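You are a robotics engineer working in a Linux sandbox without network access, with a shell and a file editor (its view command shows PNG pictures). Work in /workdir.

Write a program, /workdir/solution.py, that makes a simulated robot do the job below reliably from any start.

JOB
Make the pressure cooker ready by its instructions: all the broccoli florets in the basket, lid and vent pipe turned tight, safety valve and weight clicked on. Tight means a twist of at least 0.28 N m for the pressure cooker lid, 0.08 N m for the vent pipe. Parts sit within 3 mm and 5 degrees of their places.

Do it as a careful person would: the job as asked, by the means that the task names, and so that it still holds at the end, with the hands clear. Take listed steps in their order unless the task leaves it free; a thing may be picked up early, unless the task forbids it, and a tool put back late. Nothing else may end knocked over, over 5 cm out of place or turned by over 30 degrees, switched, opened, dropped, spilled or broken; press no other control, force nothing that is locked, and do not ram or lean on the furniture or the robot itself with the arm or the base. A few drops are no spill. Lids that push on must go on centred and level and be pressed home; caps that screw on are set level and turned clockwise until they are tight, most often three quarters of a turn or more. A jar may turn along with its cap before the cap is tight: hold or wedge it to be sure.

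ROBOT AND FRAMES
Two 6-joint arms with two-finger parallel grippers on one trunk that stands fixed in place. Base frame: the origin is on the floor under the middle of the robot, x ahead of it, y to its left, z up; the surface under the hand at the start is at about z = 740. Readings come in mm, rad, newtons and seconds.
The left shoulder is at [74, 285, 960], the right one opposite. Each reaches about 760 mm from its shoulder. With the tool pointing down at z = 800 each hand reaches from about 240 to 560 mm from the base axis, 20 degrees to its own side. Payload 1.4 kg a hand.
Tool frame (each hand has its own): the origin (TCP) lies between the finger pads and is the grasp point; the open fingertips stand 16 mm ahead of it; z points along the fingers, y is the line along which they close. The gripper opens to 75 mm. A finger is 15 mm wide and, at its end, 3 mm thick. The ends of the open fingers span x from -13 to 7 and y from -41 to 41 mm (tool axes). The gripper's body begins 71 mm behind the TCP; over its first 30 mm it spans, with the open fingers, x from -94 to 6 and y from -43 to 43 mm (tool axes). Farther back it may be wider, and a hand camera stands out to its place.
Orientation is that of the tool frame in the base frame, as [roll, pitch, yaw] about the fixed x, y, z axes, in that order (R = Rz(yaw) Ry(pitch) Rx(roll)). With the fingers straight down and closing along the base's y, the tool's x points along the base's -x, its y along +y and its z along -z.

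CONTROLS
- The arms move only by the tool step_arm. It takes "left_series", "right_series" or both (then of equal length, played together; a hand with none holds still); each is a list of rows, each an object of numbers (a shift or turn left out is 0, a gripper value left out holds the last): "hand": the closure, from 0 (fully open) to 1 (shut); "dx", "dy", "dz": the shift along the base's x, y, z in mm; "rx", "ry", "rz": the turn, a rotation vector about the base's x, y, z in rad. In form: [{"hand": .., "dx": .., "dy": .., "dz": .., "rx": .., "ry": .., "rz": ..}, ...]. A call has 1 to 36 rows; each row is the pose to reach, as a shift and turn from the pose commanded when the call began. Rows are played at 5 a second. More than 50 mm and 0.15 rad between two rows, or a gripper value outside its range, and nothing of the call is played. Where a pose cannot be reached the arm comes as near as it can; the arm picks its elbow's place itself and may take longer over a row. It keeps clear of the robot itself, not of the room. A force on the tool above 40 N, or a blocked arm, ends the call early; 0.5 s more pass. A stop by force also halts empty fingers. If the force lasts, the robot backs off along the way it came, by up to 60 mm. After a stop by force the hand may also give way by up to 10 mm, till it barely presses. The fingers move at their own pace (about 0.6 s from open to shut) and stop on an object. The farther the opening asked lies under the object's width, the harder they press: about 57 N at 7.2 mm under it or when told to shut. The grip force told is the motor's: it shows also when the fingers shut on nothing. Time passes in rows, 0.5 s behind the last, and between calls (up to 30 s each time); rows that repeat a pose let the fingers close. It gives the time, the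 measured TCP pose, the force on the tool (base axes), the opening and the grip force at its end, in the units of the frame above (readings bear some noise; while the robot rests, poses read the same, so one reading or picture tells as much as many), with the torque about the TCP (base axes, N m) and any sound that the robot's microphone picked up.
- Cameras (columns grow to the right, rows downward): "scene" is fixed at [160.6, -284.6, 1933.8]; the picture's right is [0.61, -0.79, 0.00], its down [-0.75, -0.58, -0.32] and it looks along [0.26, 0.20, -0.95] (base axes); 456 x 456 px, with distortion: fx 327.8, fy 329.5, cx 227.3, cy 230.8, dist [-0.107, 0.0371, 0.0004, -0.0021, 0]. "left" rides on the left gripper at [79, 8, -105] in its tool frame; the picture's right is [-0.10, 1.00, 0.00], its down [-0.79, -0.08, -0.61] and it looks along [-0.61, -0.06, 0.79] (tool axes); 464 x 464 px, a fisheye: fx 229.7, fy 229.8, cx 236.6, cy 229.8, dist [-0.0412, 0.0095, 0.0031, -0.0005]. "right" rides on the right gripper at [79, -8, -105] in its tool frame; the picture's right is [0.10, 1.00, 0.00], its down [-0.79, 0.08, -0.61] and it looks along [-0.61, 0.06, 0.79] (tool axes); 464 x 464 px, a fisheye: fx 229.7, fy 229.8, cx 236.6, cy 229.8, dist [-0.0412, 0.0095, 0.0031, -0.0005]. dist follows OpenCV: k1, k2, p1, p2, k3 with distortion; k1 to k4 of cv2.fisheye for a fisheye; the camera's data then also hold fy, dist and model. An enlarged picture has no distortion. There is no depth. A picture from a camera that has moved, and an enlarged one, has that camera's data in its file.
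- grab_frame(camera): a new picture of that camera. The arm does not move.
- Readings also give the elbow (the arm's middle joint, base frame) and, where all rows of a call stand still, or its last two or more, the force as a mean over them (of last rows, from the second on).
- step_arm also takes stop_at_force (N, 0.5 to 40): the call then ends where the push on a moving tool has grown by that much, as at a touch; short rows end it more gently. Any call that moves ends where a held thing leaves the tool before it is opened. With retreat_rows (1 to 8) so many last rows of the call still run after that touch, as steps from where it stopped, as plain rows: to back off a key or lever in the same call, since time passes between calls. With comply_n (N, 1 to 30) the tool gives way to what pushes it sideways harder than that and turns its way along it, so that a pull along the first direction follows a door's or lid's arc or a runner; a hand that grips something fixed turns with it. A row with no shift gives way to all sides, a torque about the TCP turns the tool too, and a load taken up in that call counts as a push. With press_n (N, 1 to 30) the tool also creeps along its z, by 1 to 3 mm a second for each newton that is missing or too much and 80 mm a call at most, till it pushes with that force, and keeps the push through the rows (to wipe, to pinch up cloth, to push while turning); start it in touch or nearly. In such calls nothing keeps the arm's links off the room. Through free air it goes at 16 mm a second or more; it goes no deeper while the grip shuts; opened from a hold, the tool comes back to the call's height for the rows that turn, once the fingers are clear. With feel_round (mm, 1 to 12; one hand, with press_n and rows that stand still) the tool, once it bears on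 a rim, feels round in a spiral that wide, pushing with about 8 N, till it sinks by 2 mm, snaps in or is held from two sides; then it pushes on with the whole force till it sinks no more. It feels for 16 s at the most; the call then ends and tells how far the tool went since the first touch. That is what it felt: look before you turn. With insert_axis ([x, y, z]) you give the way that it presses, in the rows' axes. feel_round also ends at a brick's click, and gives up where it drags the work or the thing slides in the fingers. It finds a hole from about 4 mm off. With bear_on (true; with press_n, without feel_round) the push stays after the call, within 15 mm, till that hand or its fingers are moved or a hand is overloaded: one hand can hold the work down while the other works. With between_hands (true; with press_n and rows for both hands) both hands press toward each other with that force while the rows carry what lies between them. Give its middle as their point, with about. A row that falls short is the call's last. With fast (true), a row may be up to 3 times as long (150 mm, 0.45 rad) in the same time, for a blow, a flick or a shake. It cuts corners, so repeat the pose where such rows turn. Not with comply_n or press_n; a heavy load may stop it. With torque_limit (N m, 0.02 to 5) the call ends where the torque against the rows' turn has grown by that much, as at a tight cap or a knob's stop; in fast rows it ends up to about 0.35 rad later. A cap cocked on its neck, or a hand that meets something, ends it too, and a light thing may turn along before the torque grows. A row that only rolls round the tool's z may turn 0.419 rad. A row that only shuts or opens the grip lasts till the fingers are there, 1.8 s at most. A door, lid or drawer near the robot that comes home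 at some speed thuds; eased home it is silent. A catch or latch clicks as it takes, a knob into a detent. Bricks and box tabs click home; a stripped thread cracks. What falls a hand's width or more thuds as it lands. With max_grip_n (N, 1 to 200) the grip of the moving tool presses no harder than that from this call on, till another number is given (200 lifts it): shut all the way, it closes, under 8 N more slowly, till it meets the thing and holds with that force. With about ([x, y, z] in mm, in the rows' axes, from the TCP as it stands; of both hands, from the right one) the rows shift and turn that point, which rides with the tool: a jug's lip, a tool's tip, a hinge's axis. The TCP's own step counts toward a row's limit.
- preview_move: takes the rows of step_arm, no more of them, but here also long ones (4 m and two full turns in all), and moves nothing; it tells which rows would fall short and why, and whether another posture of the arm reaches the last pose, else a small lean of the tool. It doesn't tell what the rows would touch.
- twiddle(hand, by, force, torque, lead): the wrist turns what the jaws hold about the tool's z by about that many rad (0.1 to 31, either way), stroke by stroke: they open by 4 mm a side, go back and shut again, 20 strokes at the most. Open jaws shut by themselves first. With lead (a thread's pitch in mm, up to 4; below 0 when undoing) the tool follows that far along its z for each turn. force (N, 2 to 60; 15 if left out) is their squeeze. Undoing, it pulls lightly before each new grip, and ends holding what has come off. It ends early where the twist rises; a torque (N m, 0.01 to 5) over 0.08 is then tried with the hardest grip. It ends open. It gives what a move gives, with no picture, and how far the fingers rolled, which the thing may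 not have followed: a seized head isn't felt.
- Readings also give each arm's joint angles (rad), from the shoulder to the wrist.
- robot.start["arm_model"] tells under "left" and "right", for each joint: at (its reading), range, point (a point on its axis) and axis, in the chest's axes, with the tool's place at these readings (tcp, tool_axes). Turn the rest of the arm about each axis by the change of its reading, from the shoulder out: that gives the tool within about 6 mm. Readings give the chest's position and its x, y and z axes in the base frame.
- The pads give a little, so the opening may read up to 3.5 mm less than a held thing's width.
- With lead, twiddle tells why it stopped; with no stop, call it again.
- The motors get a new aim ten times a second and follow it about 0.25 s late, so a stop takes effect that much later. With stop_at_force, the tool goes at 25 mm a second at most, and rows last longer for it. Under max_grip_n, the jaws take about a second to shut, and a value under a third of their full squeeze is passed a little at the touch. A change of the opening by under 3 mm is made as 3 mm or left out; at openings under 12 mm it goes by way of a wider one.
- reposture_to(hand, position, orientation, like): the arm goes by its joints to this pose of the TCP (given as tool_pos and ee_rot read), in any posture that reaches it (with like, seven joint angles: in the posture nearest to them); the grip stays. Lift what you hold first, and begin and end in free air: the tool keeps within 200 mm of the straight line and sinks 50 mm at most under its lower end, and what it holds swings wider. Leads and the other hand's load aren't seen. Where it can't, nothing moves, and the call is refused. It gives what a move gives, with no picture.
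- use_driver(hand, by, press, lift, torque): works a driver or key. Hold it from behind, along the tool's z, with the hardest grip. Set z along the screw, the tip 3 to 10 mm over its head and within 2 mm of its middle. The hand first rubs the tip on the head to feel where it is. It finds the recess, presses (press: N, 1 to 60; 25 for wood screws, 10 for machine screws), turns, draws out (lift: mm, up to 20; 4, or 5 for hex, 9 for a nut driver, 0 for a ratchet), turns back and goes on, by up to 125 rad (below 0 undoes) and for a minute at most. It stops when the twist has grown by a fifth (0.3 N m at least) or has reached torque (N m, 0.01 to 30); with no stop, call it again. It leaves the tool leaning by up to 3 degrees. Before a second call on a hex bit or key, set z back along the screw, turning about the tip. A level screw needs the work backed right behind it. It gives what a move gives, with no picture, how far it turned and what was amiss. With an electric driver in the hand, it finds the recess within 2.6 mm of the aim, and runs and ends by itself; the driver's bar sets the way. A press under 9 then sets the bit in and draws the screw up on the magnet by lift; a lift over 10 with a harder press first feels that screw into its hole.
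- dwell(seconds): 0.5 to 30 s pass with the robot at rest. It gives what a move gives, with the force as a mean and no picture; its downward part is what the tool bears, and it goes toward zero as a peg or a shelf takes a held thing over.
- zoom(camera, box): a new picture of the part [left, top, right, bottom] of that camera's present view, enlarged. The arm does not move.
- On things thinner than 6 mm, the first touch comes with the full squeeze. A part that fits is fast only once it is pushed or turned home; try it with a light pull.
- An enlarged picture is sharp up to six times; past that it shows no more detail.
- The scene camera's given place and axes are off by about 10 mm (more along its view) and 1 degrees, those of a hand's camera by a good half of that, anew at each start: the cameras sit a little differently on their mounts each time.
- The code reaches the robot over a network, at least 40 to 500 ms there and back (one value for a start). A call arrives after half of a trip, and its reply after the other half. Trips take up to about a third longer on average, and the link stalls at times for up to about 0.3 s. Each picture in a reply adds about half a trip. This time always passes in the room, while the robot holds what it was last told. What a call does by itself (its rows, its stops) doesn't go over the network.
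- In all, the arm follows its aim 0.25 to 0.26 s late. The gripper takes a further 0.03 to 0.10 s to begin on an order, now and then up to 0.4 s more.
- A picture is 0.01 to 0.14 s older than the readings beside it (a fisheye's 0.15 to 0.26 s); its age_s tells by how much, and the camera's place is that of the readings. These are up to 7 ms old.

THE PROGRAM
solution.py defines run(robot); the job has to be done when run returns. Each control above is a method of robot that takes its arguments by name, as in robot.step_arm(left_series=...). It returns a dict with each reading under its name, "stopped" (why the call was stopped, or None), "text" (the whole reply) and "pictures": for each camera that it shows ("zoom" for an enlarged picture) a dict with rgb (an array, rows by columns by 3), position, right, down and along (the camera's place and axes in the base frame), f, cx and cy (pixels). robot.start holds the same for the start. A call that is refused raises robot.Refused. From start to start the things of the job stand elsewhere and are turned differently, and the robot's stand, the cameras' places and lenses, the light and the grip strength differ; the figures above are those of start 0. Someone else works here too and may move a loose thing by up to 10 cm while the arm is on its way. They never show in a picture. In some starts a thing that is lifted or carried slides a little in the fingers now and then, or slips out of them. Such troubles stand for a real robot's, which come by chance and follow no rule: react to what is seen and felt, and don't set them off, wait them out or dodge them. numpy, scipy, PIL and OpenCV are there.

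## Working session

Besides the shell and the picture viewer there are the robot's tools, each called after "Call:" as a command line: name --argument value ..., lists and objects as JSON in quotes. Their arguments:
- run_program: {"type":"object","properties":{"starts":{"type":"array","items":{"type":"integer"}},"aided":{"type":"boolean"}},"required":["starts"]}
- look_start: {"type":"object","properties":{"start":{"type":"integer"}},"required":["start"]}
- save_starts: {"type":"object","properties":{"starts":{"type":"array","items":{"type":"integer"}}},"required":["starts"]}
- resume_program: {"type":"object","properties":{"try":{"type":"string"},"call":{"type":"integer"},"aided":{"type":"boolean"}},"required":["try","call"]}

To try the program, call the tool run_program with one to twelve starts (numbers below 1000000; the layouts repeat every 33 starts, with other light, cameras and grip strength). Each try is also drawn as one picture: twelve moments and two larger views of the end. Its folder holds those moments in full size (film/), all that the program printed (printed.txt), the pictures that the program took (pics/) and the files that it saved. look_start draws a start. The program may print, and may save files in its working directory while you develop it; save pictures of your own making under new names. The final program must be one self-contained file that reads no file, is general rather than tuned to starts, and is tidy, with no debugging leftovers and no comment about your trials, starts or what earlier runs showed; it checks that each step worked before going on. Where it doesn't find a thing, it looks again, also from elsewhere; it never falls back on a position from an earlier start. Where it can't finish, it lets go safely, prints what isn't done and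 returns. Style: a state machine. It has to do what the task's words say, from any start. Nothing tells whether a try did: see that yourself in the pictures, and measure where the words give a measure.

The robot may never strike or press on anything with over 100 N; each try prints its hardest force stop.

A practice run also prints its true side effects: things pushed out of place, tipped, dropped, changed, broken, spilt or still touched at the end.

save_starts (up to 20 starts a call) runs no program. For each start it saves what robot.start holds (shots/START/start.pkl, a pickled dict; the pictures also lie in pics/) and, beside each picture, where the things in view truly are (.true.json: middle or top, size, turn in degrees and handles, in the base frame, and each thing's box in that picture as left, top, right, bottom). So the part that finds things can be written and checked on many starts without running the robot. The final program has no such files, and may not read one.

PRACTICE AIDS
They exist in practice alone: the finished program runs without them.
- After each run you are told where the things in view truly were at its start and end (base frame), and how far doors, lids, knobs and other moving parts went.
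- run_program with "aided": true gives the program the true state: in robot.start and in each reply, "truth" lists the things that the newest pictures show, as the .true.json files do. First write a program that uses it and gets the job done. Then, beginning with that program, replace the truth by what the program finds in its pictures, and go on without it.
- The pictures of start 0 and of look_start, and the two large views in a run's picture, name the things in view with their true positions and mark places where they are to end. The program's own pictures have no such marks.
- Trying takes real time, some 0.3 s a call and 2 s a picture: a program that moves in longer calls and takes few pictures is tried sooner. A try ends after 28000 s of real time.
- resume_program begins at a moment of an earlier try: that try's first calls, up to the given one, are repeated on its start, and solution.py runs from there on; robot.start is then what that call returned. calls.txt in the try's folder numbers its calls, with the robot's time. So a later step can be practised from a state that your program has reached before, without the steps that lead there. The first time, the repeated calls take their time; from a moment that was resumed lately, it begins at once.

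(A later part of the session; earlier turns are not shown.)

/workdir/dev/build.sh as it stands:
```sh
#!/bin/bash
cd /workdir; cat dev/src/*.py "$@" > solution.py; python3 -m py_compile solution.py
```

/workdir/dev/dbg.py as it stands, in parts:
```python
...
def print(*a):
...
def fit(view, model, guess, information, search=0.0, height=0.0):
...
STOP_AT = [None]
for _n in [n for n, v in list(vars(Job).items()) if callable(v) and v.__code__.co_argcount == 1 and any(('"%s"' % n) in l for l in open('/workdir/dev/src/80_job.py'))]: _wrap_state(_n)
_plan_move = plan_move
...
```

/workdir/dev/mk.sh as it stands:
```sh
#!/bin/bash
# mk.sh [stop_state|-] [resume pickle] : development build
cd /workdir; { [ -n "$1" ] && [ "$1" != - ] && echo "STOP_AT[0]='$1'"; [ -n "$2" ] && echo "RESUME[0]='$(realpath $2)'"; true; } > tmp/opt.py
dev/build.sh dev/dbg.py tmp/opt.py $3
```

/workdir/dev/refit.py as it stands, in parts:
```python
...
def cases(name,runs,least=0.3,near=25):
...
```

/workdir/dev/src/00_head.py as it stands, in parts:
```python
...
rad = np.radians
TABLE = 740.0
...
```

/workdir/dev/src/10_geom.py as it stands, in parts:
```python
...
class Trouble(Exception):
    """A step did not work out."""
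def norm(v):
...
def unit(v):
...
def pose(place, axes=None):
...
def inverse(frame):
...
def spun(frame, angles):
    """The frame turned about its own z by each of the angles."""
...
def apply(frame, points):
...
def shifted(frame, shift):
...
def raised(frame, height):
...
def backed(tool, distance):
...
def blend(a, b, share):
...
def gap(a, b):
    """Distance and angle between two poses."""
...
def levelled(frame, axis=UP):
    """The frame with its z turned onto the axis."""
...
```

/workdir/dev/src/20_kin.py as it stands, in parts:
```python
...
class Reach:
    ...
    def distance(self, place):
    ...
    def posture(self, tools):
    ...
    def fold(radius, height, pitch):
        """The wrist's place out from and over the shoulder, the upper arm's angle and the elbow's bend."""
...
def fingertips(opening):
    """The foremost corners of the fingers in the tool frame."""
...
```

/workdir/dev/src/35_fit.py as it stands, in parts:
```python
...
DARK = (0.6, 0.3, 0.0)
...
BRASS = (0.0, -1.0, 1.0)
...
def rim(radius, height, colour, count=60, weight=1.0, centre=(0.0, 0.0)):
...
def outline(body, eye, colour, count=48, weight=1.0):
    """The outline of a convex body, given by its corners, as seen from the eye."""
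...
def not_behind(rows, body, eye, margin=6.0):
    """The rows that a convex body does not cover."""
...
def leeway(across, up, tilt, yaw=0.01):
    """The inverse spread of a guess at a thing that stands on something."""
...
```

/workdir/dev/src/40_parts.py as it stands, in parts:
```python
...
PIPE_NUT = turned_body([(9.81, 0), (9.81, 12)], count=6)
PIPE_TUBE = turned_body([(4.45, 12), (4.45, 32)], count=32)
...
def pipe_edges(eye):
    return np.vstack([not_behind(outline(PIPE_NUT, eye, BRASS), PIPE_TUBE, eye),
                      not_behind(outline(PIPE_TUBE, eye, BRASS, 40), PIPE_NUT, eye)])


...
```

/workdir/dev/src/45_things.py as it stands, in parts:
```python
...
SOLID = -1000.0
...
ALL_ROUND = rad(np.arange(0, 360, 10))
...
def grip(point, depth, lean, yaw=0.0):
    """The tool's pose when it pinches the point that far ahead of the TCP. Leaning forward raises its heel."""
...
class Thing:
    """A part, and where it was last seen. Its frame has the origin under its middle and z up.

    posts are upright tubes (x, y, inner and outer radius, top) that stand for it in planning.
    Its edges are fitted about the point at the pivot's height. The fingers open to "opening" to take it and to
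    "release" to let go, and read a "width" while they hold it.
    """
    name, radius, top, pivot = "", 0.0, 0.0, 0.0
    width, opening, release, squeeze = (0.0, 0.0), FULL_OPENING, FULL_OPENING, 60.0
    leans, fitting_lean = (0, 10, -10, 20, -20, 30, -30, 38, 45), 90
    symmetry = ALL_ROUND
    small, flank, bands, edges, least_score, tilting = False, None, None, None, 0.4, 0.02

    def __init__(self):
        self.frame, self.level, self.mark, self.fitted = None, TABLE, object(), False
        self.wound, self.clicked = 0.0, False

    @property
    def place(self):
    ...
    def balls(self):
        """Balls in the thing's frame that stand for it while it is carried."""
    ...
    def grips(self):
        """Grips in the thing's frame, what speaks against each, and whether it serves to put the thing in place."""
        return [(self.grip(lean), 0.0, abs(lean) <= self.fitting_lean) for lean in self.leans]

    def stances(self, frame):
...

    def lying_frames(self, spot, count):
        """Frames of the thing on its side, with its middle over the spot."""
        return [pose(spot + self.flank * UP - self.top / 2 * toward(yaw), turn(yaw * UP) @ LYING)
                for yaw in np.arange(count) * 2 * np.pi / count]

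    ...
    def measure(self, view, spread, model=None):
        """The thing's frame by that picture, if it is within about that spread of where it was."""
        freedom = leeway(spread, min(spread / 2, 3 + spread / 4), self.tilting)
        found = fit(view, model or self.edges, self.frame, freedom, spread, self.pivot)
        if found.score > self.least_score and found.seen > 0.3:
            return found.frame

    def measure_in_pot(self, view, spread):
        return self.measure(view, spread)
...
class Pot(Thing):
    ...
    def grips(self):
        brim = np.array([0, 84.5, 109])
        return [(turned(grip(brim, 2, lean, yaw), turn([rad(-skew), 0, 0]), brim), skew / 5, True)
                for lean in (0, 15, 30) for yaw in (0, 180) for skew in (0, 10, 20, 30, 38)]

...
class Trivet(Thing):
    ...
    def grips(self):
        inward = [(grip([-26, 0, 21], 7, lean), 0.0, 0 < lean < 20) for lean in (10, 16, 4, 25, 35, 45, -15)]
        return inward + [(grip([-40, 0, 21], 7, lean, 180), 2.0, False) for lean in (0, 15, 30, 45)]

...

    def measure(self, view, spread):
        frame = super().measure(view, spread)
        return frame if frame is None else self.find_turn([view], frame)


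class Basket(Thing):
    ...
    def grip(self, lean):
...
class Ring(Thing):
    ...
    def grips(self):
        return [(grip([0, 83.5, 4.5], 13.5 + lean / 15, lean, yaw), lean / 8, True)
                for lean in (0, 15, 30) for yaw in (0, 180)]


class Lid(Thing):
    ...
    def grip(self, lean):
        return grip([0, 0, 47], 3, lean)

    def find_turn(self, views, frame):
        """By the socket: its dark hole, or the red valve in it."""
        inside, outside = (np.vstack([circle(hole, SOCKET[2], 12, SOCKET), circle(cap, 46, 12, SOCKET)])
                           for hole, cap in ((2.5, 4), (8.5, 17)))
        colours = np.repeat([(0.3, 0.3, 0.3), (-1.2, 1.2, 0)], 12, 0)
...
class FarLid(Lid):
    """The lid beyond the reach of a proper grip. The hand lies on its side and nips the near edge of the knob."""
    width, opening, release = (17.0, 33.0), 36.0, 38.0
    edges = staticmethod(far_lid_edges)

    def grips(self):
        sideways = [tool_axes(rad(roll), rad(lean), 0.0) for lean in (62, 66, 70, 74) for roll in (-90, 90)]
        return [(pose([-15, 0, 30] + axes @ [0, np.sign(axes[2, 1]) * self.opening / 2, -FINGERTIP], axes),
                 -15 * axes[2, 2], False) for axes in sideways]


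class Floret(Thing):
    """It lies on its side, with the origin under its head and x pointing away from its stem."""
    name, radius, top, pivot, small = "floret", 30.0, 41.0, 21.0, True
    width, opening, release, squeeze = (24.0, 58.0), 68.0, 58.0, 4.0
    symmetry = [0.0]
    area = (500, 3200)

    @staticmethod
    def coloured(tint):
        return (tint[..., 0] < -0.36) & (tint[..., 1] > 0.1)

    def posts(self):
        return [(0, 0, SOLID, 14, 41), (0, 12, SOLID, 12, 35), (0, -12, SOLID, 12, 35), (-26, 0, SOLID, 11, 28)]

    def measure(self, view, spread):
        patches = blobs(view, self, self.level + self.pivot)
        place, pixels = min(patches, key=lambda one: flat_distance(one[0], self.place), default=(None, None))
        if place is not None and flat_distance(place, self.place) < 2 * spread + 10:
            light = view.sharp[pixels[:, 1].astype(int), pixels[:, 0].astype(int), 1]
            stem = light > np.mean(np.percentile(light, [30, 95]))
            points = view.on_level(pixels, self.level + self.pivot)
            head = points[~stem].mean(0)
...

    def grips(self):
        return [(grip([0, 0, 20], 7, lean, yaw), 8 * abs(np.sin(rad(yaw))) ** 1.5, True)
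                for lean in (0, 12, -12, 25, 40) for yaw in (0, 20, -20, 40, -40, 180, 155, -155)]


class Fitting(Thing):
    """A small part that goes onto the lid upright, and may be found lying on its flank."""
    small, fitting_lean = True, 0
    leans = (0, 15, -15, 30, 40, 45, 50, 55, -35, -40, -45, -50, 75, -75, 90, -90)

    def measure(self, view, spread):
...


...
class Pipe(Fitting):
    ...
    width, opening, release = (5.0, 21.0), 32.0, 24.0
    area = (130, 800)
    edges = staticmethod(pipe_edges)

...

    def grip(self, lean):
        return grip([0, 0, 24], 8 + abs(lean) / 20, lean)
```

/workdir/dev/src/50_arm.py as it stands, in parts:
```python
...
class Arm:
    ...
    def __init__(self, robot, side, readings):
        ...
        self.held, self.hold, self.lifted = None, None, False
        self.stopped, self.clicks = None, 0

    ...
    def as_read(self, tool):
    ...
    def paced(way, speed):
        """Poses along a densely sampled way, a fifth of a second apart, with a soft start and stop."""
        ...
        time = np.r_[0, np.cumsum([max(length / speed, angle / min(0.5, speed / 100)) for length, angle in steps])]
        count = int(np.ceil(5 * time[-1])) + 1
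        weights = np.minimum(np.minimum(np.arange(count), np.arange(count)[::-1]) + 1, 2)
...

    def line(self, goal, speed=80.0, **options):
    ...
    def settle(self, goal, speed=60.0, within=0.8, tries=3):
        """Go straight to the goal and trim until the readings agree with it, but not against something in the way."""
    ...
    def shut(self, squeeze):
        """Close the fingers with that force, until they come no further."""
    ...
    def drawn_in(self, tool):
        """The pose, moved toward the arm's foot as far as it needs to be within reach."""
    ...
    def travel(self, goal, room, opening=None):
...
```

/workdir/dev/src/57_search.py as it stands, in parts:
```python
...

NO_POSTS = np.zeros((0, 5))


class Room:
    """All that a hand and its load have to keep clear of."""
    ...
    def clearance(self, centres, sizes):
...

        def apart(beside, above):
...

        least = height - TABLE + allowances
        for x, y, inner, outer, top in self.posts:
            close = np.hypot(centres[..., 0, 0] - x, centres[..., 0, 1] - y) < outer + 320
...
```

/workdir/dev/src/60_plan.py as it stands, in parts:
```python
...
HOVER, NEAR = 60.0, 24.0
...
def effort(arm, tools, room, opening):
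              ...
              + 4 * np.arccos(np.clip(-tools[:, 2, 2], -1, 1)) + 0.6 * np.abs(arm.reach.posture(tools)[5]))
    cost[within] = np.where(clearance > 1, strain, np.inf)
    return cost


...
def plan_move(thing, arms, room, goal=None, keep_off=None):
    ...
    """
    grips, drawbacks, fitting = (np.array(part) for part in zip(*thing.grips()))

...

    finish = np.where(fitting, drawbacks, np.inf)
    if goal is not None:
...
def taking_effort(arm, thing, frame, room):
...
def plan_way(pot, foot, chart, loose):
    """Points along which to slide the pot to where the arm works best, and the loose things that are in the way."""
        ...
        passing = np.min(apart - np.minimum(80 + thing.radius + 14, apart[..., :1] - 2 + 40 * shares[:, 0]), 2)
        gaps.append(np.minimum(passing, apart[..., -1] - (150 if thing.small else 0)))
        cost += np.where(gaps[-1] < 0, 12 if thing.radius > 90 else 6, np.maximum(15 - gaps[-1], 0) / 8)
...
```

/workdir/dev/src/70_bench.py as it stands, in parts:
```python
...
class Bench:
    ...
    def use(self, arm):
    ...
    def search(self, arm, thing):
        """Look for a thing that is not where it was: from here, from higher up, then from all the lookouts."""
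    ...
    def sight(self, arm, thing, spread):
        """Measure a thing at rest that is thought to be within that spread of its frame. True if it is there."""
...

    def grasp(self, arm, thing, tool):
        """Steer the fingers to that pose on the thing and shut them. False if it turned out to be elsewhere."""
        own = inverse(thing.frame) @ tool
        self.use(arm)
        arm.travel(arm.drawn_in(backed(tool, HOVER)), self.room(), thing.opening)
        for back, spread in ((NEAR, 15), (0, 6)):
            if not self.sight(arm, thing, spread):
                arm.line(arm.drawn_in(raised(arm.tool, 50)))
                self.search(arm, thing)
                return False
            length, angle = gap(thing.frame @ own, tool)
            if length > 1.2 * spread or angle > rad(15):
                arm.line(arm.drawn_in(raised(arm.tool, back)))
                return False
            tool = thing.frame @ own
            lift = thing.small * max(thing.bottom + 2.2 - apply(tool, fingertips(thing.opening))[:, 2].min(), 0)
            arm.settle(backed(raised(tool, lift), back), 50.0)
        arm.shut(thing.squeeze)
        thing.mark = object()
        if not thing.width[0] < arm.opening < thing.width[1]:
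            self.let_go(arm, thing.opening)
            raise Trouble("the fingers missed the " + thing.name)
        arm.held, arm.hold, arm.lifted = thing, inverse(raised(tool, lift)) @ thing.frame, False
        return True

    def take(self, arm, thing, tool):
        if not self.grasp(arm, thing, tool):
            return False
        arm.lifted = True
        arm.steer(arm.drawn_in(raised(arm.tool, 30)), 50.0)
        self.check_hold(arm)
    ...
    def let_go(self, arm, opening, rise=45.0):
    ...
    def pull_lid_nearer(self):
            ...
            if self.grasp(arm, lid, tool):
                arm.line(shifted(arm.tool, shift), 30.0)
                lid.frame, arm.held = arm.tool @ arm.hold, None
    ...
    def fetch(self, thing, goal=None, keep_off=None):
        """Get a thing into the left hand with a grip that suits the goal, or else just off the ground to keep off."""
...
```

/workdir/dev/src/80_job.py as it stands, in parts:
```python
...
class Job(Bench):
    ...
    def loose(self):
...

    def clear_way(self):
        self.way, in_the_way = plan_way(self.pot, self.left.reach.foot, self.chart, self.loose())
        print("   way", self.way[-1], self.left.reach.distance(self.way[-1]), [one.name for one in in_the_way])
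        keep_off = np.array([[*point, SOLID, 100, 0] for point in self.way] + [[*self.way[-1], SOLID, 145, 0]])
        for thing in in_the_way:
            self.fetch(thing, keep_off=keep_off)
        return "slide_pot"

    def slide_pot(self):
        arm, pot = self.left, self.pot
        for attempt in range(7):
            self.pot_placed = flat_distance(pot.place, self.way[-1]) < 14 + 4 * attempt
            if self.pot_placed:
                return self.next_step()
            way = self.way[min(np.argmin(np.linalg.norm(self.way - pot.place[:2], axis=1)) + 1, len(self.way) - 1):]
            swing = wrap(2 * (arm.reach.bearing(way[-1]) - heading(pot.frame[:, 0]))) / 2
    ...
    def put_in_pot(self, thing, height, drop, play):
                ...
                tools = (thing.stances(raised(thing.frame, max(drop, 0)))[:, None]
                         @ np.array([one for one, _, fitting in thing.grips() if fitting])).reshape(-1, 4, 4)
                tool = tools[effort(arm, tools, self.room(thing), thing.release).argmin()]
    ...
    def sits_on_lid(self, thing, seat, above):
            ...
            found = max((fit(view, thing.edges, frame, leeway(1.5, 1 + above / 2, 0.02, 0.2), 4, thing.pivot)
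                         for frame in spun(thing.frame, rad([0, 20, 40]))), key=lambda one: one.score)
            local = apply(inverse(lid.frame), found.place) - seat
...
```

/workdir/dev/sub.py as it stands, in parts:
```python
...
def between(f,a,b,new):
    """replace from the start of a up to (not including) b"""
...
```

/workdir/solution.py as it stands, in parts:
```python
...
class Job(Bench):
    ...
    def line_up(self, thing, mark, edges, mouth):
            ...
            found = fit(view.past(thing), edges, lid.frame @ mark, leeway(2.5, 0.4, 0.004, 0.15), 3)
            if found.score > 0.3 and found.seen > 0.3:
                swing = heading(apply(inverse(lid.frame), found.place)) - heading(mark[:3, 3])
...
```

```bash
cd /workdir
cat > tmp/ed.py <<'E'
import sys; sys.path.insert(0,'/workdir/dev'); from sub import *
# body
sub('57_search','NO_POSTS = np.zeros((0, 5))','NO_POSTS = np.zeros((0, 5))\nBODY_FRONT, BODY_TOP = 146.0, 912.0')
sub('57_search','least = height - TABLE + allowances\n','least = np.minimum(height - TABLE + allowances, apart(centres[..., 0] - BODY_FRONT, height - BODY_TOP))\n')
# pacing
between('50_arm','    @staticmethod\n    def paced','        count = int(np.ceil(5','''    def paced(self, way, speed):
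        """Poses along a way, a fifth of a second apart, with a soft start and stop, and slower at full stretch."""
        way = [blend(a, b, share) for a, b in zip(way, way[1:]) for share in np.arange(4) / 4] + way[-1:]
        _, radius, height, pitch, _, _ = self.reach.posture(np.array([self.as_read(step) for step in way]))
        bends = np.abs(np.diff(self.reach.fold(radius, height, pitch)[3]))
        steps = [gap(a, b) for a, b in zip(way, way[1:])]
        time = np.r_[0, np.cumsum([max(length / speed, 150 * bend / speed, angle / min(0.5, speed / 100))
                                   for (length, angle), bend in zip(steps, bends)])]
''')
sub('70_bench','arm.line(shifted(arm.tool, shift), 30.0)','arm.line(shifted(arm.tool, shift), 16.0)')
sub('45_things','pose([-15, 0, 30] + axes','pose([-15, 0, 30.5] + axes')
# failures
sub('50_arm','self.stopped, self.clicks = None, 0','self.stopped, self.clicks, self.failures = None, 0, []')
sub('60_plan','''    cost[within] = np.where(clearance > 1''','''    for failed in arm.failures:
        strain += 8 * ((np.linalg.norm(tools[:, :3, 3] - failed[:3, 3], axis=1) < 30)
                       & (np.einsum("nij,ij->n", tools[:, :3, :3], failed[:3, :3]) > 2.9))
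    cost[within] = np.where(clearance > 1''')
between('70_bench','    def grasp(self','    def take(','''    def grasp(self, arm, thing, tool):
        """Steer the fingers to that pose on the thing and shut them. False if it turned out to be elsewhere."""
        self.use(arm)
        arm.travel(arm.drawn_in(backed(tool, HOVER)), self.room(), thing.opening)
        for back, spread in ((NEAR, 15), (0, 6)):
            before = thing.frame
            if not self.sight(arm, thing, spread):
                arm.line(arm.drawn_in(raised(arm.tool, 50)))
                self.search(arm, thing)
                return False
            moved = thing.motion_since(before) @ tool
            length, angle = gap(moved, tool)
            if length > 1.2 * spread or angle > rad(15):
                arm.line(arm.drawn_in(raised(arm.tool, back)))
                return False
            tool = moved
            lift = thing.small * max(thing.bottom + 2.2 - apply(tool, fingertips(thing.opening))[:, 2].min(), 0)
            arm.settle(backed(raised(tool, lift), back), thing.speed)
        there = gap(arm.tool, raised(tool, lift))[0] < 7
        if there:
            arm.shut(thing.squeeze)
            thing.mark = object()
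        if not there or not thing.width[0] < arm.opening < thing.width[1]:
            arm.failures.append(tool)
            self.let_go(arm, thing.opening)
            raise Trouble("the fingers missed the " + thing.name)
        arm.held, arm.hold, arm.lifted = thing, inverse(raised(tool, lift)) @ thing.frame, False
        return True

''')
sub('45_things','''    def lying_frames(self''','''    def motion_since(self, before):
        """How the thing has moved from that frame. A round thing's turn about its own axis does not count."""
        frame = self.frame
        if self.symmetry is ALL_ROUND:
            frame = pose(self.place, levelled(before, frame[:3, 2])[:3, :3])
        return frame @ inverse(before)

    def lying_frames(self''')
sub('45_things','''    leans, fitting_lean = (0, 10, -10, 20, -20, 30, -30, 38, 45), 90
''','''    leans, speed = (0, 10, -10, 20, -20, 30, -30, 38, 45), 50.0
''')
sub('45_things','''        """Grips in the thing's frame, what speaks against each, and whether it serves to put the thing in place."""
        return [(self.grip(lean), 0.0, abs(lean) <= self.fitting_lean) for lean in self.leans]
''','''        """Grips in the thing's frame, what speaks against each, and what against using it to put the thing in place."""
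        return [(self.grip(lean), 0.0, self.unfitness(lean)) for lean in self.leans]

    def unfitness(self, lean):
        return 0.0
''')
sub('45_things','skew / 5, True)','skew / 5, 0.0)')
sub('45_things','''        inward = [(grip([-26, 0, 21], 7, lean), 0.0, 0 < lean < 20) for lean in (10, 16, 4, 25, 35, 45, -15)]
        return inward + [(grip([-40, 0, 21], 7, lean, 180), 2.0, False) for''','''        inward = [(grip([-26, 0, 21], 7, lean), 0.0, 0.0 if 0 < lean < 20 else np.inf)
                  for lean in (10, 16, 4, 25, 35, 45, -15)]
        return inward + [(grip([-40, 0, 21], 7, lean, 180), 2.0, np.inf) for''')
sub('45_things','lean / 8, True)','lean / 8, 0.0)')
sub('45_things','''        return grip([0, 0, 47], 3, lean)
''','''        return grip([0, 0, 47], 3, lean)

    def unfitness(self, lean):
        """A hand that leans far sees little of the pot past the lid."""
        return 25.0 * (lean > 30)
''')
sub('45_things','-15 * axes[2, 2], False)','-15 * axes[2, 2], np.inf)')
sub('45_things','width, opening, release = (17.0, 33.0), 36.0, 38.0','width, opening, release, speed = (17.0, 33.0), 36.0, 38.0, 20.0')
between('45_things','''        return [(grip([0, 0, 20], 7, lean, yaw)''','''

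class Fitting''','''        yaws = (0, 20, -20, 40, -40, 65, -65, 90, -90, 120, -120, 155, -155, 180)
        return [(grip([-9 * np.sin(rad(yaw)) ** 2, 0, 20], 7, lean, yaw), 8 * abs(np.sin(rad(yaw))) ** 1.5, 0.0)
                for lean in (0, 12, -12, 25, 40) for yaw in yaws]
''')
sub('45_things','    small, fitting_lean = True, 0\n','    small, twists = True, [0.0]\n')
sub('45_things','''    def measure(self, view, spread):
        guesses = [self.frame]
''','''    def unfitness(self, lean):
        return np.inf if lean else 0.0

    def measure(self, view, spread):
        guesses = spun(self.frame, self.twists)
''')
sub('45_things','''    area = (130, 800)
''','''    area, twists = (130, 800), rad([0, 20, -20])
''')
sub('45_things','return grip([0, 0, 24], 8 + abs(lean) / 20, lean)','return grip([0, 0, 24], max(8 + abs(lean) / 20, 11 - abs(lean) / 10), lean)')
sub('60_plan','grips, drawbacks, fitting = (','grips, drawbacks, unfitness = (')
sub('60_plan','finish = np.where(fitting, drawbacks, np.inf)','finish = drawbacks + unfitness')
sub('80_job','for one, _, fitting in thing.grips() if fitting]','for one, _, unfitness in thing.grips() if not unfitness]')
sub('80_job','for frame in spun(thing.frame, rad([0, 20, 40])))','for frame in spun(thing.frame, thing.twists))')
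sub('40_parts','''                      not_behind(outline(PIPE_TUBE, eye, BRASS, 40), PIPE_NUT, eye)])''','''                      not_behind(outline(PIPE_TUBE, eye, BRASS, 40), PIPE_NUT, eye),
                      rim(1.4, 32, DARK, 12, float(unit(eye)[2] > 0.5))])''')
# seen threshold
sub('45_things','if found.score > self.least_score and found.seen > 0.3:\n            return found.frame\n\n    def measure_in_pot','if found.score > self.least_score + 0.8 * max(0.3 - found.seen, 0) and found.seen > 0.18:\n            return found.frame\n\n    def measure_in_pot')
sub('60_plan','(150 if thing.small else 0)','(135 + thing.radius if thing.small else 0)')
between('80_job','    def clear_way(','    def slide_pot(','''    def clear_way(self):
        """Set aside what stands in the pot's way, or could not be taken once the pot is in its place."""
        self.way, in_the_way = plan_way(self.pot, self.left.reach.foot, self.chart, self.loose())
        pot = [[*self.way[-1], SOLID, self.pot.radius + 12, TABLE + self.pot.top]]
        for thing in self.loose():
            room = Room(self.chart, [self.room(thing, self.pot).posts, pot])
            if thing not in in_the_way and all(taking_effort(arm, thing, thing.frame, room) == np.inf for arm in self.arms):
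                in_the_way.append(thing)
        print("   way", self.way[-1], self.left.reach.distance(self.way[-1]), [one.name for one in in_the_way])
        keep_off = np.array([[*point, SOLID, 100, 0] for point in self.way] + [[*self.way[-1], SOLID, 145, 0]])
        for thing in in_the_way:
            self.fetch(thing, keep_off=keep_off)
        return "slide_pot"

''')
E
python3 tmp/ed.py && dev/mk.sh - && cat dev/refit.py
```

```text
# refit logged fits with other models: cases(name) -> (view, logged fit, truth)
from ld import *
import os
def cases(name,runs,least=0.3,near=25):
    out=[]
    for r in runs:
        L=load(r)
        for i,e in enumerate(L):
            fs=[f for f in e.get('fits',[]) if f['name']==name]
            if not fs: continue
            f=max(fs,key=lambda f:f['score'])
            ts=[t for t in e['truth'] or [] if t['name'].split()[-1]==name]
            if not ts: continue
            t=ts[0]; c=apply(f['frame'],[0,0,t['size'][2]/2])
            if norm(c-t['centre'])<near: out.append((r,i,e['v'],f,t))
    return out
def sheet(items,cols=5,S=300):
    ims=[]
    for v,pts,label in items:
        u=v.project(pts); lo,hi=u.min(0),u.max(0); c=(lo+hi)/2; h=max(hi-lo)*.65; k=S/(2*h)
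        M=np.array([[k,0,S/2-k*c[0]],[0,k,S/2-k*c[1]]]); im=bright(cv2.warpAffine(v.rgb,M,(S,S),flags=cv2.INTER_CUBIC))
        for p in u[v.shows(u)]@M[:,:2].T+M[:,2]: cv2.circle(im,(int(round(p[0])),int(round(p[1]))),1,(0,255,0),-1)
        cv2.putText(im,label,(3,13),0,.45,(255,255,0),1); ims.append(im)
    while len(ims)%cols: ims.append(0*ims[0])
    cv2.imwrite('/workdir/tmp/a.png',np.vstack([np.hstack(ims[i:i+cols]) for i in range(0,len(ims),cols)])[...,::-1])
```

```bash
cd /workdir && cat > tmp/t.py <<'E'
import sys; sys.path.insert(0,'dev')
from refit import *
C=cases('pipe',['022_start2','022_start11','022_start33'])
def old(eye): return pipe_edges(eye)[:-12]
for r,i,v,f,t in C:
    if v.fisheye is not None: continue
    out=''
    for m in (old,pipe_edges):
        g=max((fit(v,m,fr,leeway(6,4.5,.025,.2),6,12) for fr in spun(f['guess'],rad([0,20,-20]))),key=lambda o:o.score)
        out+=' | %.2f %s'%(g.score,apply(g.frame,[0,0,16])-t['centre'])
    print(r[4:],i,'d%.0f'%norm(v.eye-f['frame'][:3,3]),'t%d'%t['tilt'],'%.2f'%f['score'],out)
E
python3 tmp/t.py | awk 'NR%2==0' | head -50
```

```text
start2 103 d188 t90 0.67  | 0.67 [13.48  7.4   0.57] | 0.67 [13.47  7.4   0.59]
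start2 105 d134 t90 0.74  | 0.74 [14.95  9.03 -2.49] | 0.74 [14.95  9.03 -2.49]
start2 107 d226 t90 0.61  | 0.14 [6.77 7.99 0.09] | 0.15 [ 7.48  6.96 -0.05]
start2 109 d156 t90 0.81  | 0.82 [11.59 -3.37  1.5 ] | 0.64 [11.62 -3.41  1.49]
start2 111 d213 t0 0.69  | 0.68 [ 6.58  2.47 -1.15] | 0.67 [ 6.67  2.41 -1.36]
start2 113 d156 t0 0.70  | 0.69 [6.09 2.38 0.01] | 0.59 [6.04 2.39 0.07]
start2 116 d151 t2 0.58  | 0.46 [-1.26  2.48  4.62] | 0.41 [-1.2   2.44  4.44]
start2 119 d152 t0 0.52  | 0.51 [1.34 2.44 2.01] | 0.55 [2.48 2.62 0.31]
start2 122 d217 t0 0.51  | 0.42 [ 1.42  4.7  -1.13] | 0.52 [ 0.3   6.31 -4.51]
start2 124 d207 t0 0.41  | 0.54 [ 0.35  5.56 -4.36] | 0.56 [ 0.19  5.78 -4.87]
start2 129 d183 t0 0.52  | 0.53 [3.04 2.1  1.23] | 0.57 [2.95 2.3  0.87]
start2 131 d174 t0 0.45  | 0.45 [ 1.6   5.16 -2.03] | 0.49 [ 1.55  5.23 -2.14]
start2 133 d174 t0 0.44  | 0.44 [ 0.88  5.36 -3.81] | 0.49 [ 0.92  5.32 -3.75]
start2 139 d183 t0 0.47  | 0.48 [3.3  2.21 1.26] | 0.54 [ 2.07  4.57 -2.67]
start2 141 d172 t0 0.41  | 0.41 [2.52 3.61 0.37] | 0.45 [ 1.    5.47 -2.74]
start2 143 d171 t0 0.47  | 0.47 [2.53 3.56 0.09] | 0.49 [ 1.94  4.35 -1.29]
start2 169 d191 t0 0.36  | 0.32 [1.51 3.04 2.34] | 0.26 [1.47 3.03 2.37]
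start11 138 d210 t90 0.70  | 0.70 [-3.7  -3.74  2.58] | 0.70 [-3.69 -3.74  2.57]
start11 140 d187 t90 0.56  | 0.56 [-1.13 -4.85  1.65] | 0.61 [-1.01 -5.41  1.49]
start11 143 d215 t90 0.54  | 0.54 [-1.96 -1.95  1.02] | 0.55 [-1.68 -2.88  0.51]
start11 145 d166 t90 0.63  | 0.62 [ 0.7  -8.65 -0.37] | 0.60 [-2.95 -0.82  2.33]
start11 147 d226 t0 0.71  | 0.70 [ 3.91 -2.35 -1.47] | 0.73 [ 4.07 -2.52 -1.9 ]
start11 149 d171 t0 0.74  | 0.62 [ 2.73 -5.16 -0.75] | 0.67 [ 2.65 -5.18 -1.86]
start11 152 d170 t1 0.75  | 0.63 [ 8.21 -1.94 -0.58] | 0.60 [ 8.37 -1.69 -2.21]
start11 156 d198 t0 0.57  | 0.56 [ 7.32 -5.18  1.19] | 0.58 [ 7.49 -4.77  0.33]
start11 158 d196 t0 0.61  | 0.61 [ 6.95 -2.7  -2.42] | 0.61 [ 6.97 -2.56 -2.83]
start11 160 d189 t0 0.59  | 0.59 [ 7.62 -3.35  0.37] | 0.56 [ 7.74 -3.77  1.09]
start11 162 d187 t0 0.66  | 0.66 [ 7.33 -4.98 -0.55] | 0.63 [ 7.35 -5.18 -0.26]
start11 164 d187 t0 0.61  | 0.61 [ 8.13 -4.3   0.67] | 0.63 [ 8.14 -4.23  0.54]
start11 166 d191 t0 0.61  | 0.61 [ 7.77 -2.47 -2.1 ] | 0.62 [ 7.79 -2.54 -2.05]
start11 168 d199 t0 0.55  | 0.55 [ 8.2 -2.7 -1. ] | 0.49 [ 8.22 -2.76 -0.91]
start11 172 d224 t0 0.60  | 0.60 [ 8.18 -4.6  -0.56] | 0.61 [ 8.18 -4.4  -0.98]
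start11 176 d201 t0 0.56  | 0.58 [ 8.18 -4.04  0.72] | 0.61 [ 8.21 -3.9   0.45]
start11 200 d202 t0 0.40  | 0.36 [ 8.26 -4.03 -3.67] | 0.33 [ 8.09 -4.39 -2.84]
start11 202 d202 t0 0.47  | 0.33 [ 7.63 -5.13  1.79] | 0.27 [ 7.63 -5.12  1.78]
start11 204 d202 t0 0.47  | 0.33 [ 8.66 -3.12 -0.21] | 0.27 [ 8.67 -3.09 -0.26]
start33 88 d197 t90 0.60  | 0.60 [ 0.6   1.17 -0.42] | 0.60 [ 0.6   1.17 -0.42]
start33 90 d144 t90 0.63  | 0.53 [ 1.23  1.41 -0.6 ] | 0.53 [ 1.23  1.41 -0.6 ]
start33 92 d221 t0 0.72  | 0.71 [ 2.06  0.76 -1.37] | 0.73 [ 2.16  0.61 -1.74]
start33 94 d163 t0 0.72  | 0.72 [2.06 0.51 0.65] | 0.74 [2.04 0.58 0.73]
start33 97 d159 t1 0.67  | 0.67 [1.1  1.74 3.83] | 0.70 [1.02 1.74 3.77]
start33 100 d159 t0 0.65  | 0.59 [1.17 3.34 4.31] | 0.62 [1.16 3.33 5.5 ]
start33 103 d219 t0 0.64  | 0.65 [ 3.89  2.65 -0.2 ] | 0.66 [ 3.89  2.93 -0.84]
start33 105 d218 t0 0.58  | 0.58 [4.   1.78 2.64] | 0.58 [3.99 1.93 2.32]
start33 107 d221 t0 0.66  | 0.65 [2.68 2.17 0.49] | 0.64 [2.67 2.22 0.37]
start33 109 d221 t0 0.69  | 0.68 [ 3.67  2.79 -0.06] | 0.68 [ 3.68  3.04 -0.64]
start33 111 d222 t0 0.66  | 0.66 [3.72 2.31 0.61] | 0.66 [3.71 2.46 0.28]
start33 113 d216 t0 0.67  | 0.67 [ 2.7   3.62 -1.39] | 0.68 [ 2.69  3.87 -1.92]
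start33 117 d193 t0 0.57  | 0.65 [2.73 0.59 2.84] | 0.66 [2.74 0.71 2.6 ]
start33 141 d195 t0 0.43  | 0.37 [1.13 3.11 4.46] | 0.30 [1.17 3.09 4.45]
```

```bash
cd /workdir && cat > tmp/ed.py <<'E'
import sys; sys.path.insert(0,'/workdir/dev'); from sub import *
sub('40_parts''',''', PIPE_NUT, eye),
                      rim(1.4, 32, DARK, 12, float(unit(eye)[2] > 0.5))])''',', PIPE_NUT, eye)])')
sub('45_things','area, twists = (130, 800), rad([0, 20, -20])','area, twists, least_score = (130, 800), rad([0, 20, -20]), 0.33')
sub('80_job','if found.score > 0.3 and found.seen > 0.3:','if found.score > 0.27 and found.seen > 0.3:')
E
python3 tmp/ed.py && dev/mk.sh - && python3 -c "import ast;ast.parse(open('solution.py').read())"; nproc
```

```text
2
```

Call:
run_program --starts '[1,3,4,5,6,41]' --aided true

```text
start 1: the program ran to its end; ended at 1370 s after 745 calls; force stops 0; side effects: none; picture: runs/024_start1/film.png
truly, at the start (base frame, mm): pressure cooker pot middle [620.0, 10.0, 797.0], turned -90.0 degrees; steamer trivet middle [479.0, 215.0, 752.0], turned -69.0 degrees; steamer basket middle [485.0, -190.0, 777.0], turned -90.0 degrees; broccoli floret middle [430.0, 85.0, 768.0], turned -90.0 degrees; broccoli floret middle [430.0, 10.0, 769.0], turned -90.0 degrees; broccoli floret middle [423.0, -71.0, 768.0], turned -18.0 degrees; sealing ring middle [658.0, -318.0, 759.0], turned -89.0 degrees; pressure cooker lid middle [740.0, 280.0, 769.0], turned -162.0 degrees; safety valve middle [466.0, 430.0, 750.0], turned -24.0 degrees; vent pipe middle [486.0, -396.0, 748.0], turned 150.0 degrees; pressure weight middle [431.0, -359.0, 756.0], turned -26.0 degrees; valve holder middle [460.0, 360.0, 744.0], turned -90.0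 degrees; cream prep board middle [435.0, 10.0, 744.0], turned -90.0 degrees
truly, at the end (base frame, mm): pressure cooker pot middle [427.0, 256.0, 797.0], turned -9.0 degrees; pressure cooker lid middle [427.0, 256.0, 874.0], turned 122.0 degrees; safety valve middle [466.0, 430.0, 750.0], turned -24.0 degrees; vent pipe middle [486.0, -396.0, 748.0], turned 150.0 degrees; pressure weight middle [431.0, -359.0, 756.0], turned -26.0 degrees
Trouble: the vent pipe could not be got hold of.
Trouble: the vent pipe could not be got hold of.
Trouble: the vent pipe could not be got hold of.
Trouble: the vent pipe could not be got hold of.
Not done: vent pipe turned tight, safety valve clicked on, weight clicked on

start 3: the program ran to its end; ended at 969 s after 546 calls; force stops 0; side effects: none; picture: runs/024_start3/film.png
truly, at the start (base frame, mm): pressure cooker pot middle [520.0, 160.0, 797.0], turned -90.0 degrees; steamer trivet middle [417.0, 362.0, 752.0], turned -73.0 degrees; steamer basket middle [362.0, -50.0, 777.0], turned -89.0 degrees; broccoli floret middle [330.0, 235.0, 768.0], turned -90.0 degrees; broccoli floret middle [330.0, 160.0, 769.0], turned -90.0 degrees; broccoli floret middle [313.0, 81.0, 768.0], turned -159.0 degrees; sealing ring middle [557.0, -228.0, 759.0], turned -83.0 degrees; pressure cooker lid middle [668.0, 444.0, 769.0], turned -66.0 degrees; safety valve middle [494.0, 583.0, 750.0], turned 83.0 degrees; vent pipe middle [505.0, -37.0, 748.0], turned -71.0 degrees; pressure weight middle [388.0, -223.0, 756.0], turned 3.0 degrees; valve holder middle [360.0, 510.0, 744.0], turned -90.0 degrees; cream prep board middle [335.0, 160.0, 744.0], turned -90.0 degrees; long drying board middle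 [557.0, -228.0, 747.0], turned -83.0 degrees
truly, at the end (base frame, mm): pressure cooker pot middle [413.0, 388.0, 797.0], turned -154.0 degrees; pressure cooker lid middle [413.0, 388.0, 874.0], turned 106.0 degrees; safety valve middle [427.0, 338.0, 882.0], turned -117.0 degrees; vent pipe middle [398.0, 438.0, 887.0], turned 6.0 degrees; pressure weight middle [398.0, 438.0, 903.0], turned 169.0 degrees; valve holder middle [360.0, 510.0, 744.0], turned -90.0 degrees; long drying board middle [557.0, -228.0, 747.0], turned -83.0 degrees; cream prep board middle [335.0, 160.0, 744.0], turned -90.0 degrees
Done.

start 4: the program ran to its end; ended at 647 s after 307 calls; force stops 0; side effects: none; picture: runs/024_start4/film.png
truly, at the start (base frame, mm): pressure cooker pot middle [520.0, 60.0, 797.0], turned -90.0 degrees; steamer trivet middle [377.0, 272.0, 752.0], turned -78.0 degrees; steamer basket middle [373.0, -147.0, 777.0], turned -89.0 degrees; broccoli floret middle [330.0, 135.0, 768.0], turned -90.0 degrees; broccoli floret middle [276.0, 70.0, 764.0], turned 106.0 degrees; broccoli floret middle [345.0, -25.0, 768.0], turned -169.0 degrees; sealing ring middle [586.0, -204.0, 759.0], turned -75.0 degrees; pressure cooker lid middle [720.0, 348.0, 769.0], turned 140.0 degrees; safety valve middle [522.0, 322.0, 750.0], turned 68.0 degrees; vent pipe middle [405.0, -336.0, 748.0], turned -108.0 degrees; pressure weight middle [353.0, -319.0, 756.0], turned 45.0 degrees; cream prep board middle [335.0, 60.0, 744.0], turned -90.0 degrees; long drying board middle [586.0, -204.0, 747.0], turned -75.0 degrees; valve holder middle [360.0, 410.0, 744.0], turned -90.0 degrees
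truly, at the end (base frame, mm): pressure cooker pot middle [379.0, 300.0, 797.0], turned 1.0 degrees; steamer basket middle [383.0, 302.0, 808.0], turned -41.0 degrees; broccoli floret middle [400.0, 263.0, 794.0], turned 70.0 degrees; broccoli floret middle [321.0, 519.0, 761.0], turned 168.0 degrees; broccoli floret middle [341.0, 302.0, 794.0], turned -83.0 degrees; sealing ring middle [586.0, -204.0, 759.0], turned -75.0 degrees; pressure cooker lid middle [720.0, 348.0, 769.0], turned 140.0 degrees; safety valve middle [522.0, 322.0, 750.0], turned 68.0 degrees; vent pipe middle [405.0, -336.0, 748.0], turned -108.0 degrees; pressure weight middle [353.0, -319.0, 756.0], turned 45.0 degrees; valve holder middle [360.0, 410.0, 744.0], turned -90.0 degrees
Trouble: the floret did not get to its seat.
Trouble: the fingers missed the floret.
Trouble: the fingers missed the floret.
Trouble: the floret could not be got hold of.
Not done: florets in the basket, sealing ring on the pot, lid on the pot, lid turned tight, vent pipe turned tight, safety valve clicked on, weight clicked on

start 5: the program ran to its end; ended at 1110 s after 619 calls; force stops 0; side effects: none; picture: runs/024_start5/film.png
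truly, at the start (base frame, mm): pressure cooker pot middle [562.0, 63.0, 797.0], turned -93.0 degrees; steamer trivet middle [380.0, 260.0, 752.0], turned -70.0 degrees; steamer basket middle [385.0, -140.0, 777.0], turned -90.0 degrees; broccoli floret middle [330.0, 135.0, 768.0], turned -90.0 degrees; broccoli floret middle [330.0, 60.0, 769.0], turned -90.0 degrees; broccoli floret middle [300.0, -15.0, 767.0], turned -26.0 degrees; sealing ring middle [518.0, -307.0, 759.0], turned -98.0 degrees; pressure cooker lid middle [540.0, 392.0, 769.0], turned -47.0 degrees; safety valve middle [313.0, 466.0, 750.0], turned 87.0 degrees; vent pipe middle [360.0, -265.0, 748.0], turned 21.0 degrees; pressure weight middle [343.0, -316.0, 756.0], turned -169.0 degrees; cream prep board middle [335.0, 60.0, 744.0], turned -90.0 degrees; long drying board middle [518.0, -307.0, 747.0], turned -98.0 degrees; valve holder middle [360.0, 410.0, 744.0], turned -90.0 degrees
truly, at the end (base frame, mm): pressure cooker pot middle [430.0, 287.0, 797.0], turned -176.0 degrees; pressure cooker lid middle [430.0, 287.0, 874.0], turned 137.0 degrees; safety valve middle [468.0, 251.0, 882.0], turned -40.0 degrees; vent pipe middle [392.0, 323.0, 887.0], turned 41.0 degrees; pressure weight middle [392.0, 323.0, 903.0], turned -108.0 degrees; valve holder middle [360.0, 410.0, 744.0], turned -90.0 degrees; long drying board middle [518.0, -307.0, 747.0], turned -98.0 degrees
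Trouble: the right arm was stopped: stopped in row 23 (right hand): the held thing left the tool; the commanded pose is now the measured one.
Trouble: the fingers missed the vent pipe.
Done.

start 6: the program ran to its end; ended at 1055 s after 637 calls; force stops 0; side effects: none; picture: runs/024_start6/film.png
truly, at the start (base frame, mm): pressure cooker pot middle [626.0, 8.0, 797.0], turned -95.0 degrees; steamer trivet middle [469.0, 339.0, 752.0], turned -180.0 degrees; steamer basket middle [435.0, -90.0, 777.0], turned -90.0 degrees; broccoli floret middle [379.0, 182.0, 768.0], turned -76.0 degrees; broccoli floret middle [398.0, 109.0, 769.0], turned -76.0 degrees; broccoli floret middle [416.0, 37.0, 768.0], turned -76.0 degrees; sealing ring middle [567.0, -273.0, 759.0], turned -105.0 degrees; pressure cooker lid middle [754.0, 295.0, 769.0], turned -107.0 degrees; safety valve middle [580.0, 349.0, 750.0], turned 143.0 degrees; vent pipe middle [390.0, -226.0, 748.0], turned 68.0 degrees; pressure weight middle [419.0, -361.0, 756.0], turned 45.0 degrees; cream prep board middle [402.0, 111.0, 744.0], turned -76.0 degrees; long drying board middle [567.0, -273.0, 747.0], turned -105.0 degrees; valve holder middle [410.0, 460.0, 744.0], turned -90.0 degrees
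truly, at the end (base frame, mm): pressure cooker pot middle [429.0, 346.0, 797.0], turned -168.0 degrees; pressure cooker lid middle [429.0, 346.0, 874.0], turned 40.0 degrees; safety valve middle [344.0, -7.0, 750.0], turned 86.0 degrees; vent pipe middle [469.0, 379.0, 887.0], turned 170.0 degrees; pressure weight middle [419.0, -361.0, 756.0], turned 45.0 degrees; valve holder middle [410.0, 460.0, 744.0], turned -90.0 degrees; long drying board middle [567.0, -273.0, 747.0], turned -105.0 degrees
Trouble: the left arm was stopped: stopped in row 5 (left hand): the held thing left the tool; the commanded pose is now the measured one.
Trouble: the right arm was stopped: stopped in row 7 (right hand): the held thing left the tool; the commanded pose is now the measured one.
Trouble: the vent pipe is not screwed down.
Trouble: the vent pipe is not screwed down.
Trouble: the vent pipe is not where it was.
Trouble: the vent pipe is not where it was.
Not done: vent pipe turned tight, safety valve clicked on, weight clicked on

start 41: the program ran to its end; ended at 1180 s after 615 calls; force stops 0; side effects: none; picture: runs/024_start41/film.png
truly, at the start (base frame, mm): pressure cooker pot middle [520.0, 10.0, 797.0], turned -90.0 degrees; steamer trivet middle [389.0, 207.0, 752.0], turned -74.0 degrees; steamer basket middle [431.0, -194.0, 777.0], turned -88.0 degrees; broccoli floret middle [330.0, 85.0, 768.0], turned -90.0 degrees; broccoli floret middle [329.0, 0.0, 769.0], turned 171.0 degrees; broccoli floret middle [330.0, -65.0, 768.0], turned -90.0 degrees; sealing ring middle [537.0, -376.0, 759.0], turned -93.0 degrees; pressure cooker lid middle [646.0, 339.0, 769.0], turned 67.0 degrees; safety valve middle [371.0, 356.0,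 751.0], turned -68.0 degrees; vent pipe middle [395.0, -352.0, 748.0], turned -13.0 degrees; pressure weight middle [321.0, -392.0, 756.0], turned -96.0 degrees; cream prep board middle [335.0, 10.0, 744.0], turned -90.0 degrees; long drying board middle [537.0, -376.0, 747.0], turned -93.0 degrees; valve holder middle [371.0, 356.0, 744.0], turned -68.0 degrees
truly, at the end (base frame, mm): pressure cooker pot middle [412.0, 247.0, 797.0], turned -11.0 degrees; pressure cooker lid middle [412.0, 247.0, 874.0], turned -33.0 degrees; safety valve middle [368.0, 275.0, 882.0], turned -25.0 degrees; vent pipe middle [455.0, 218.0, 887.0], turned 17.0 degrees; pressure weight middle [455.0, 218.0, 903.0], turned -82.0 degrees; valve holder middle [369.0, 355.0, 744.0], turned -67.0 degrees; long drying board middle [537.0, -376.0, 747.0], turned -93.0 degrees
Done.
```

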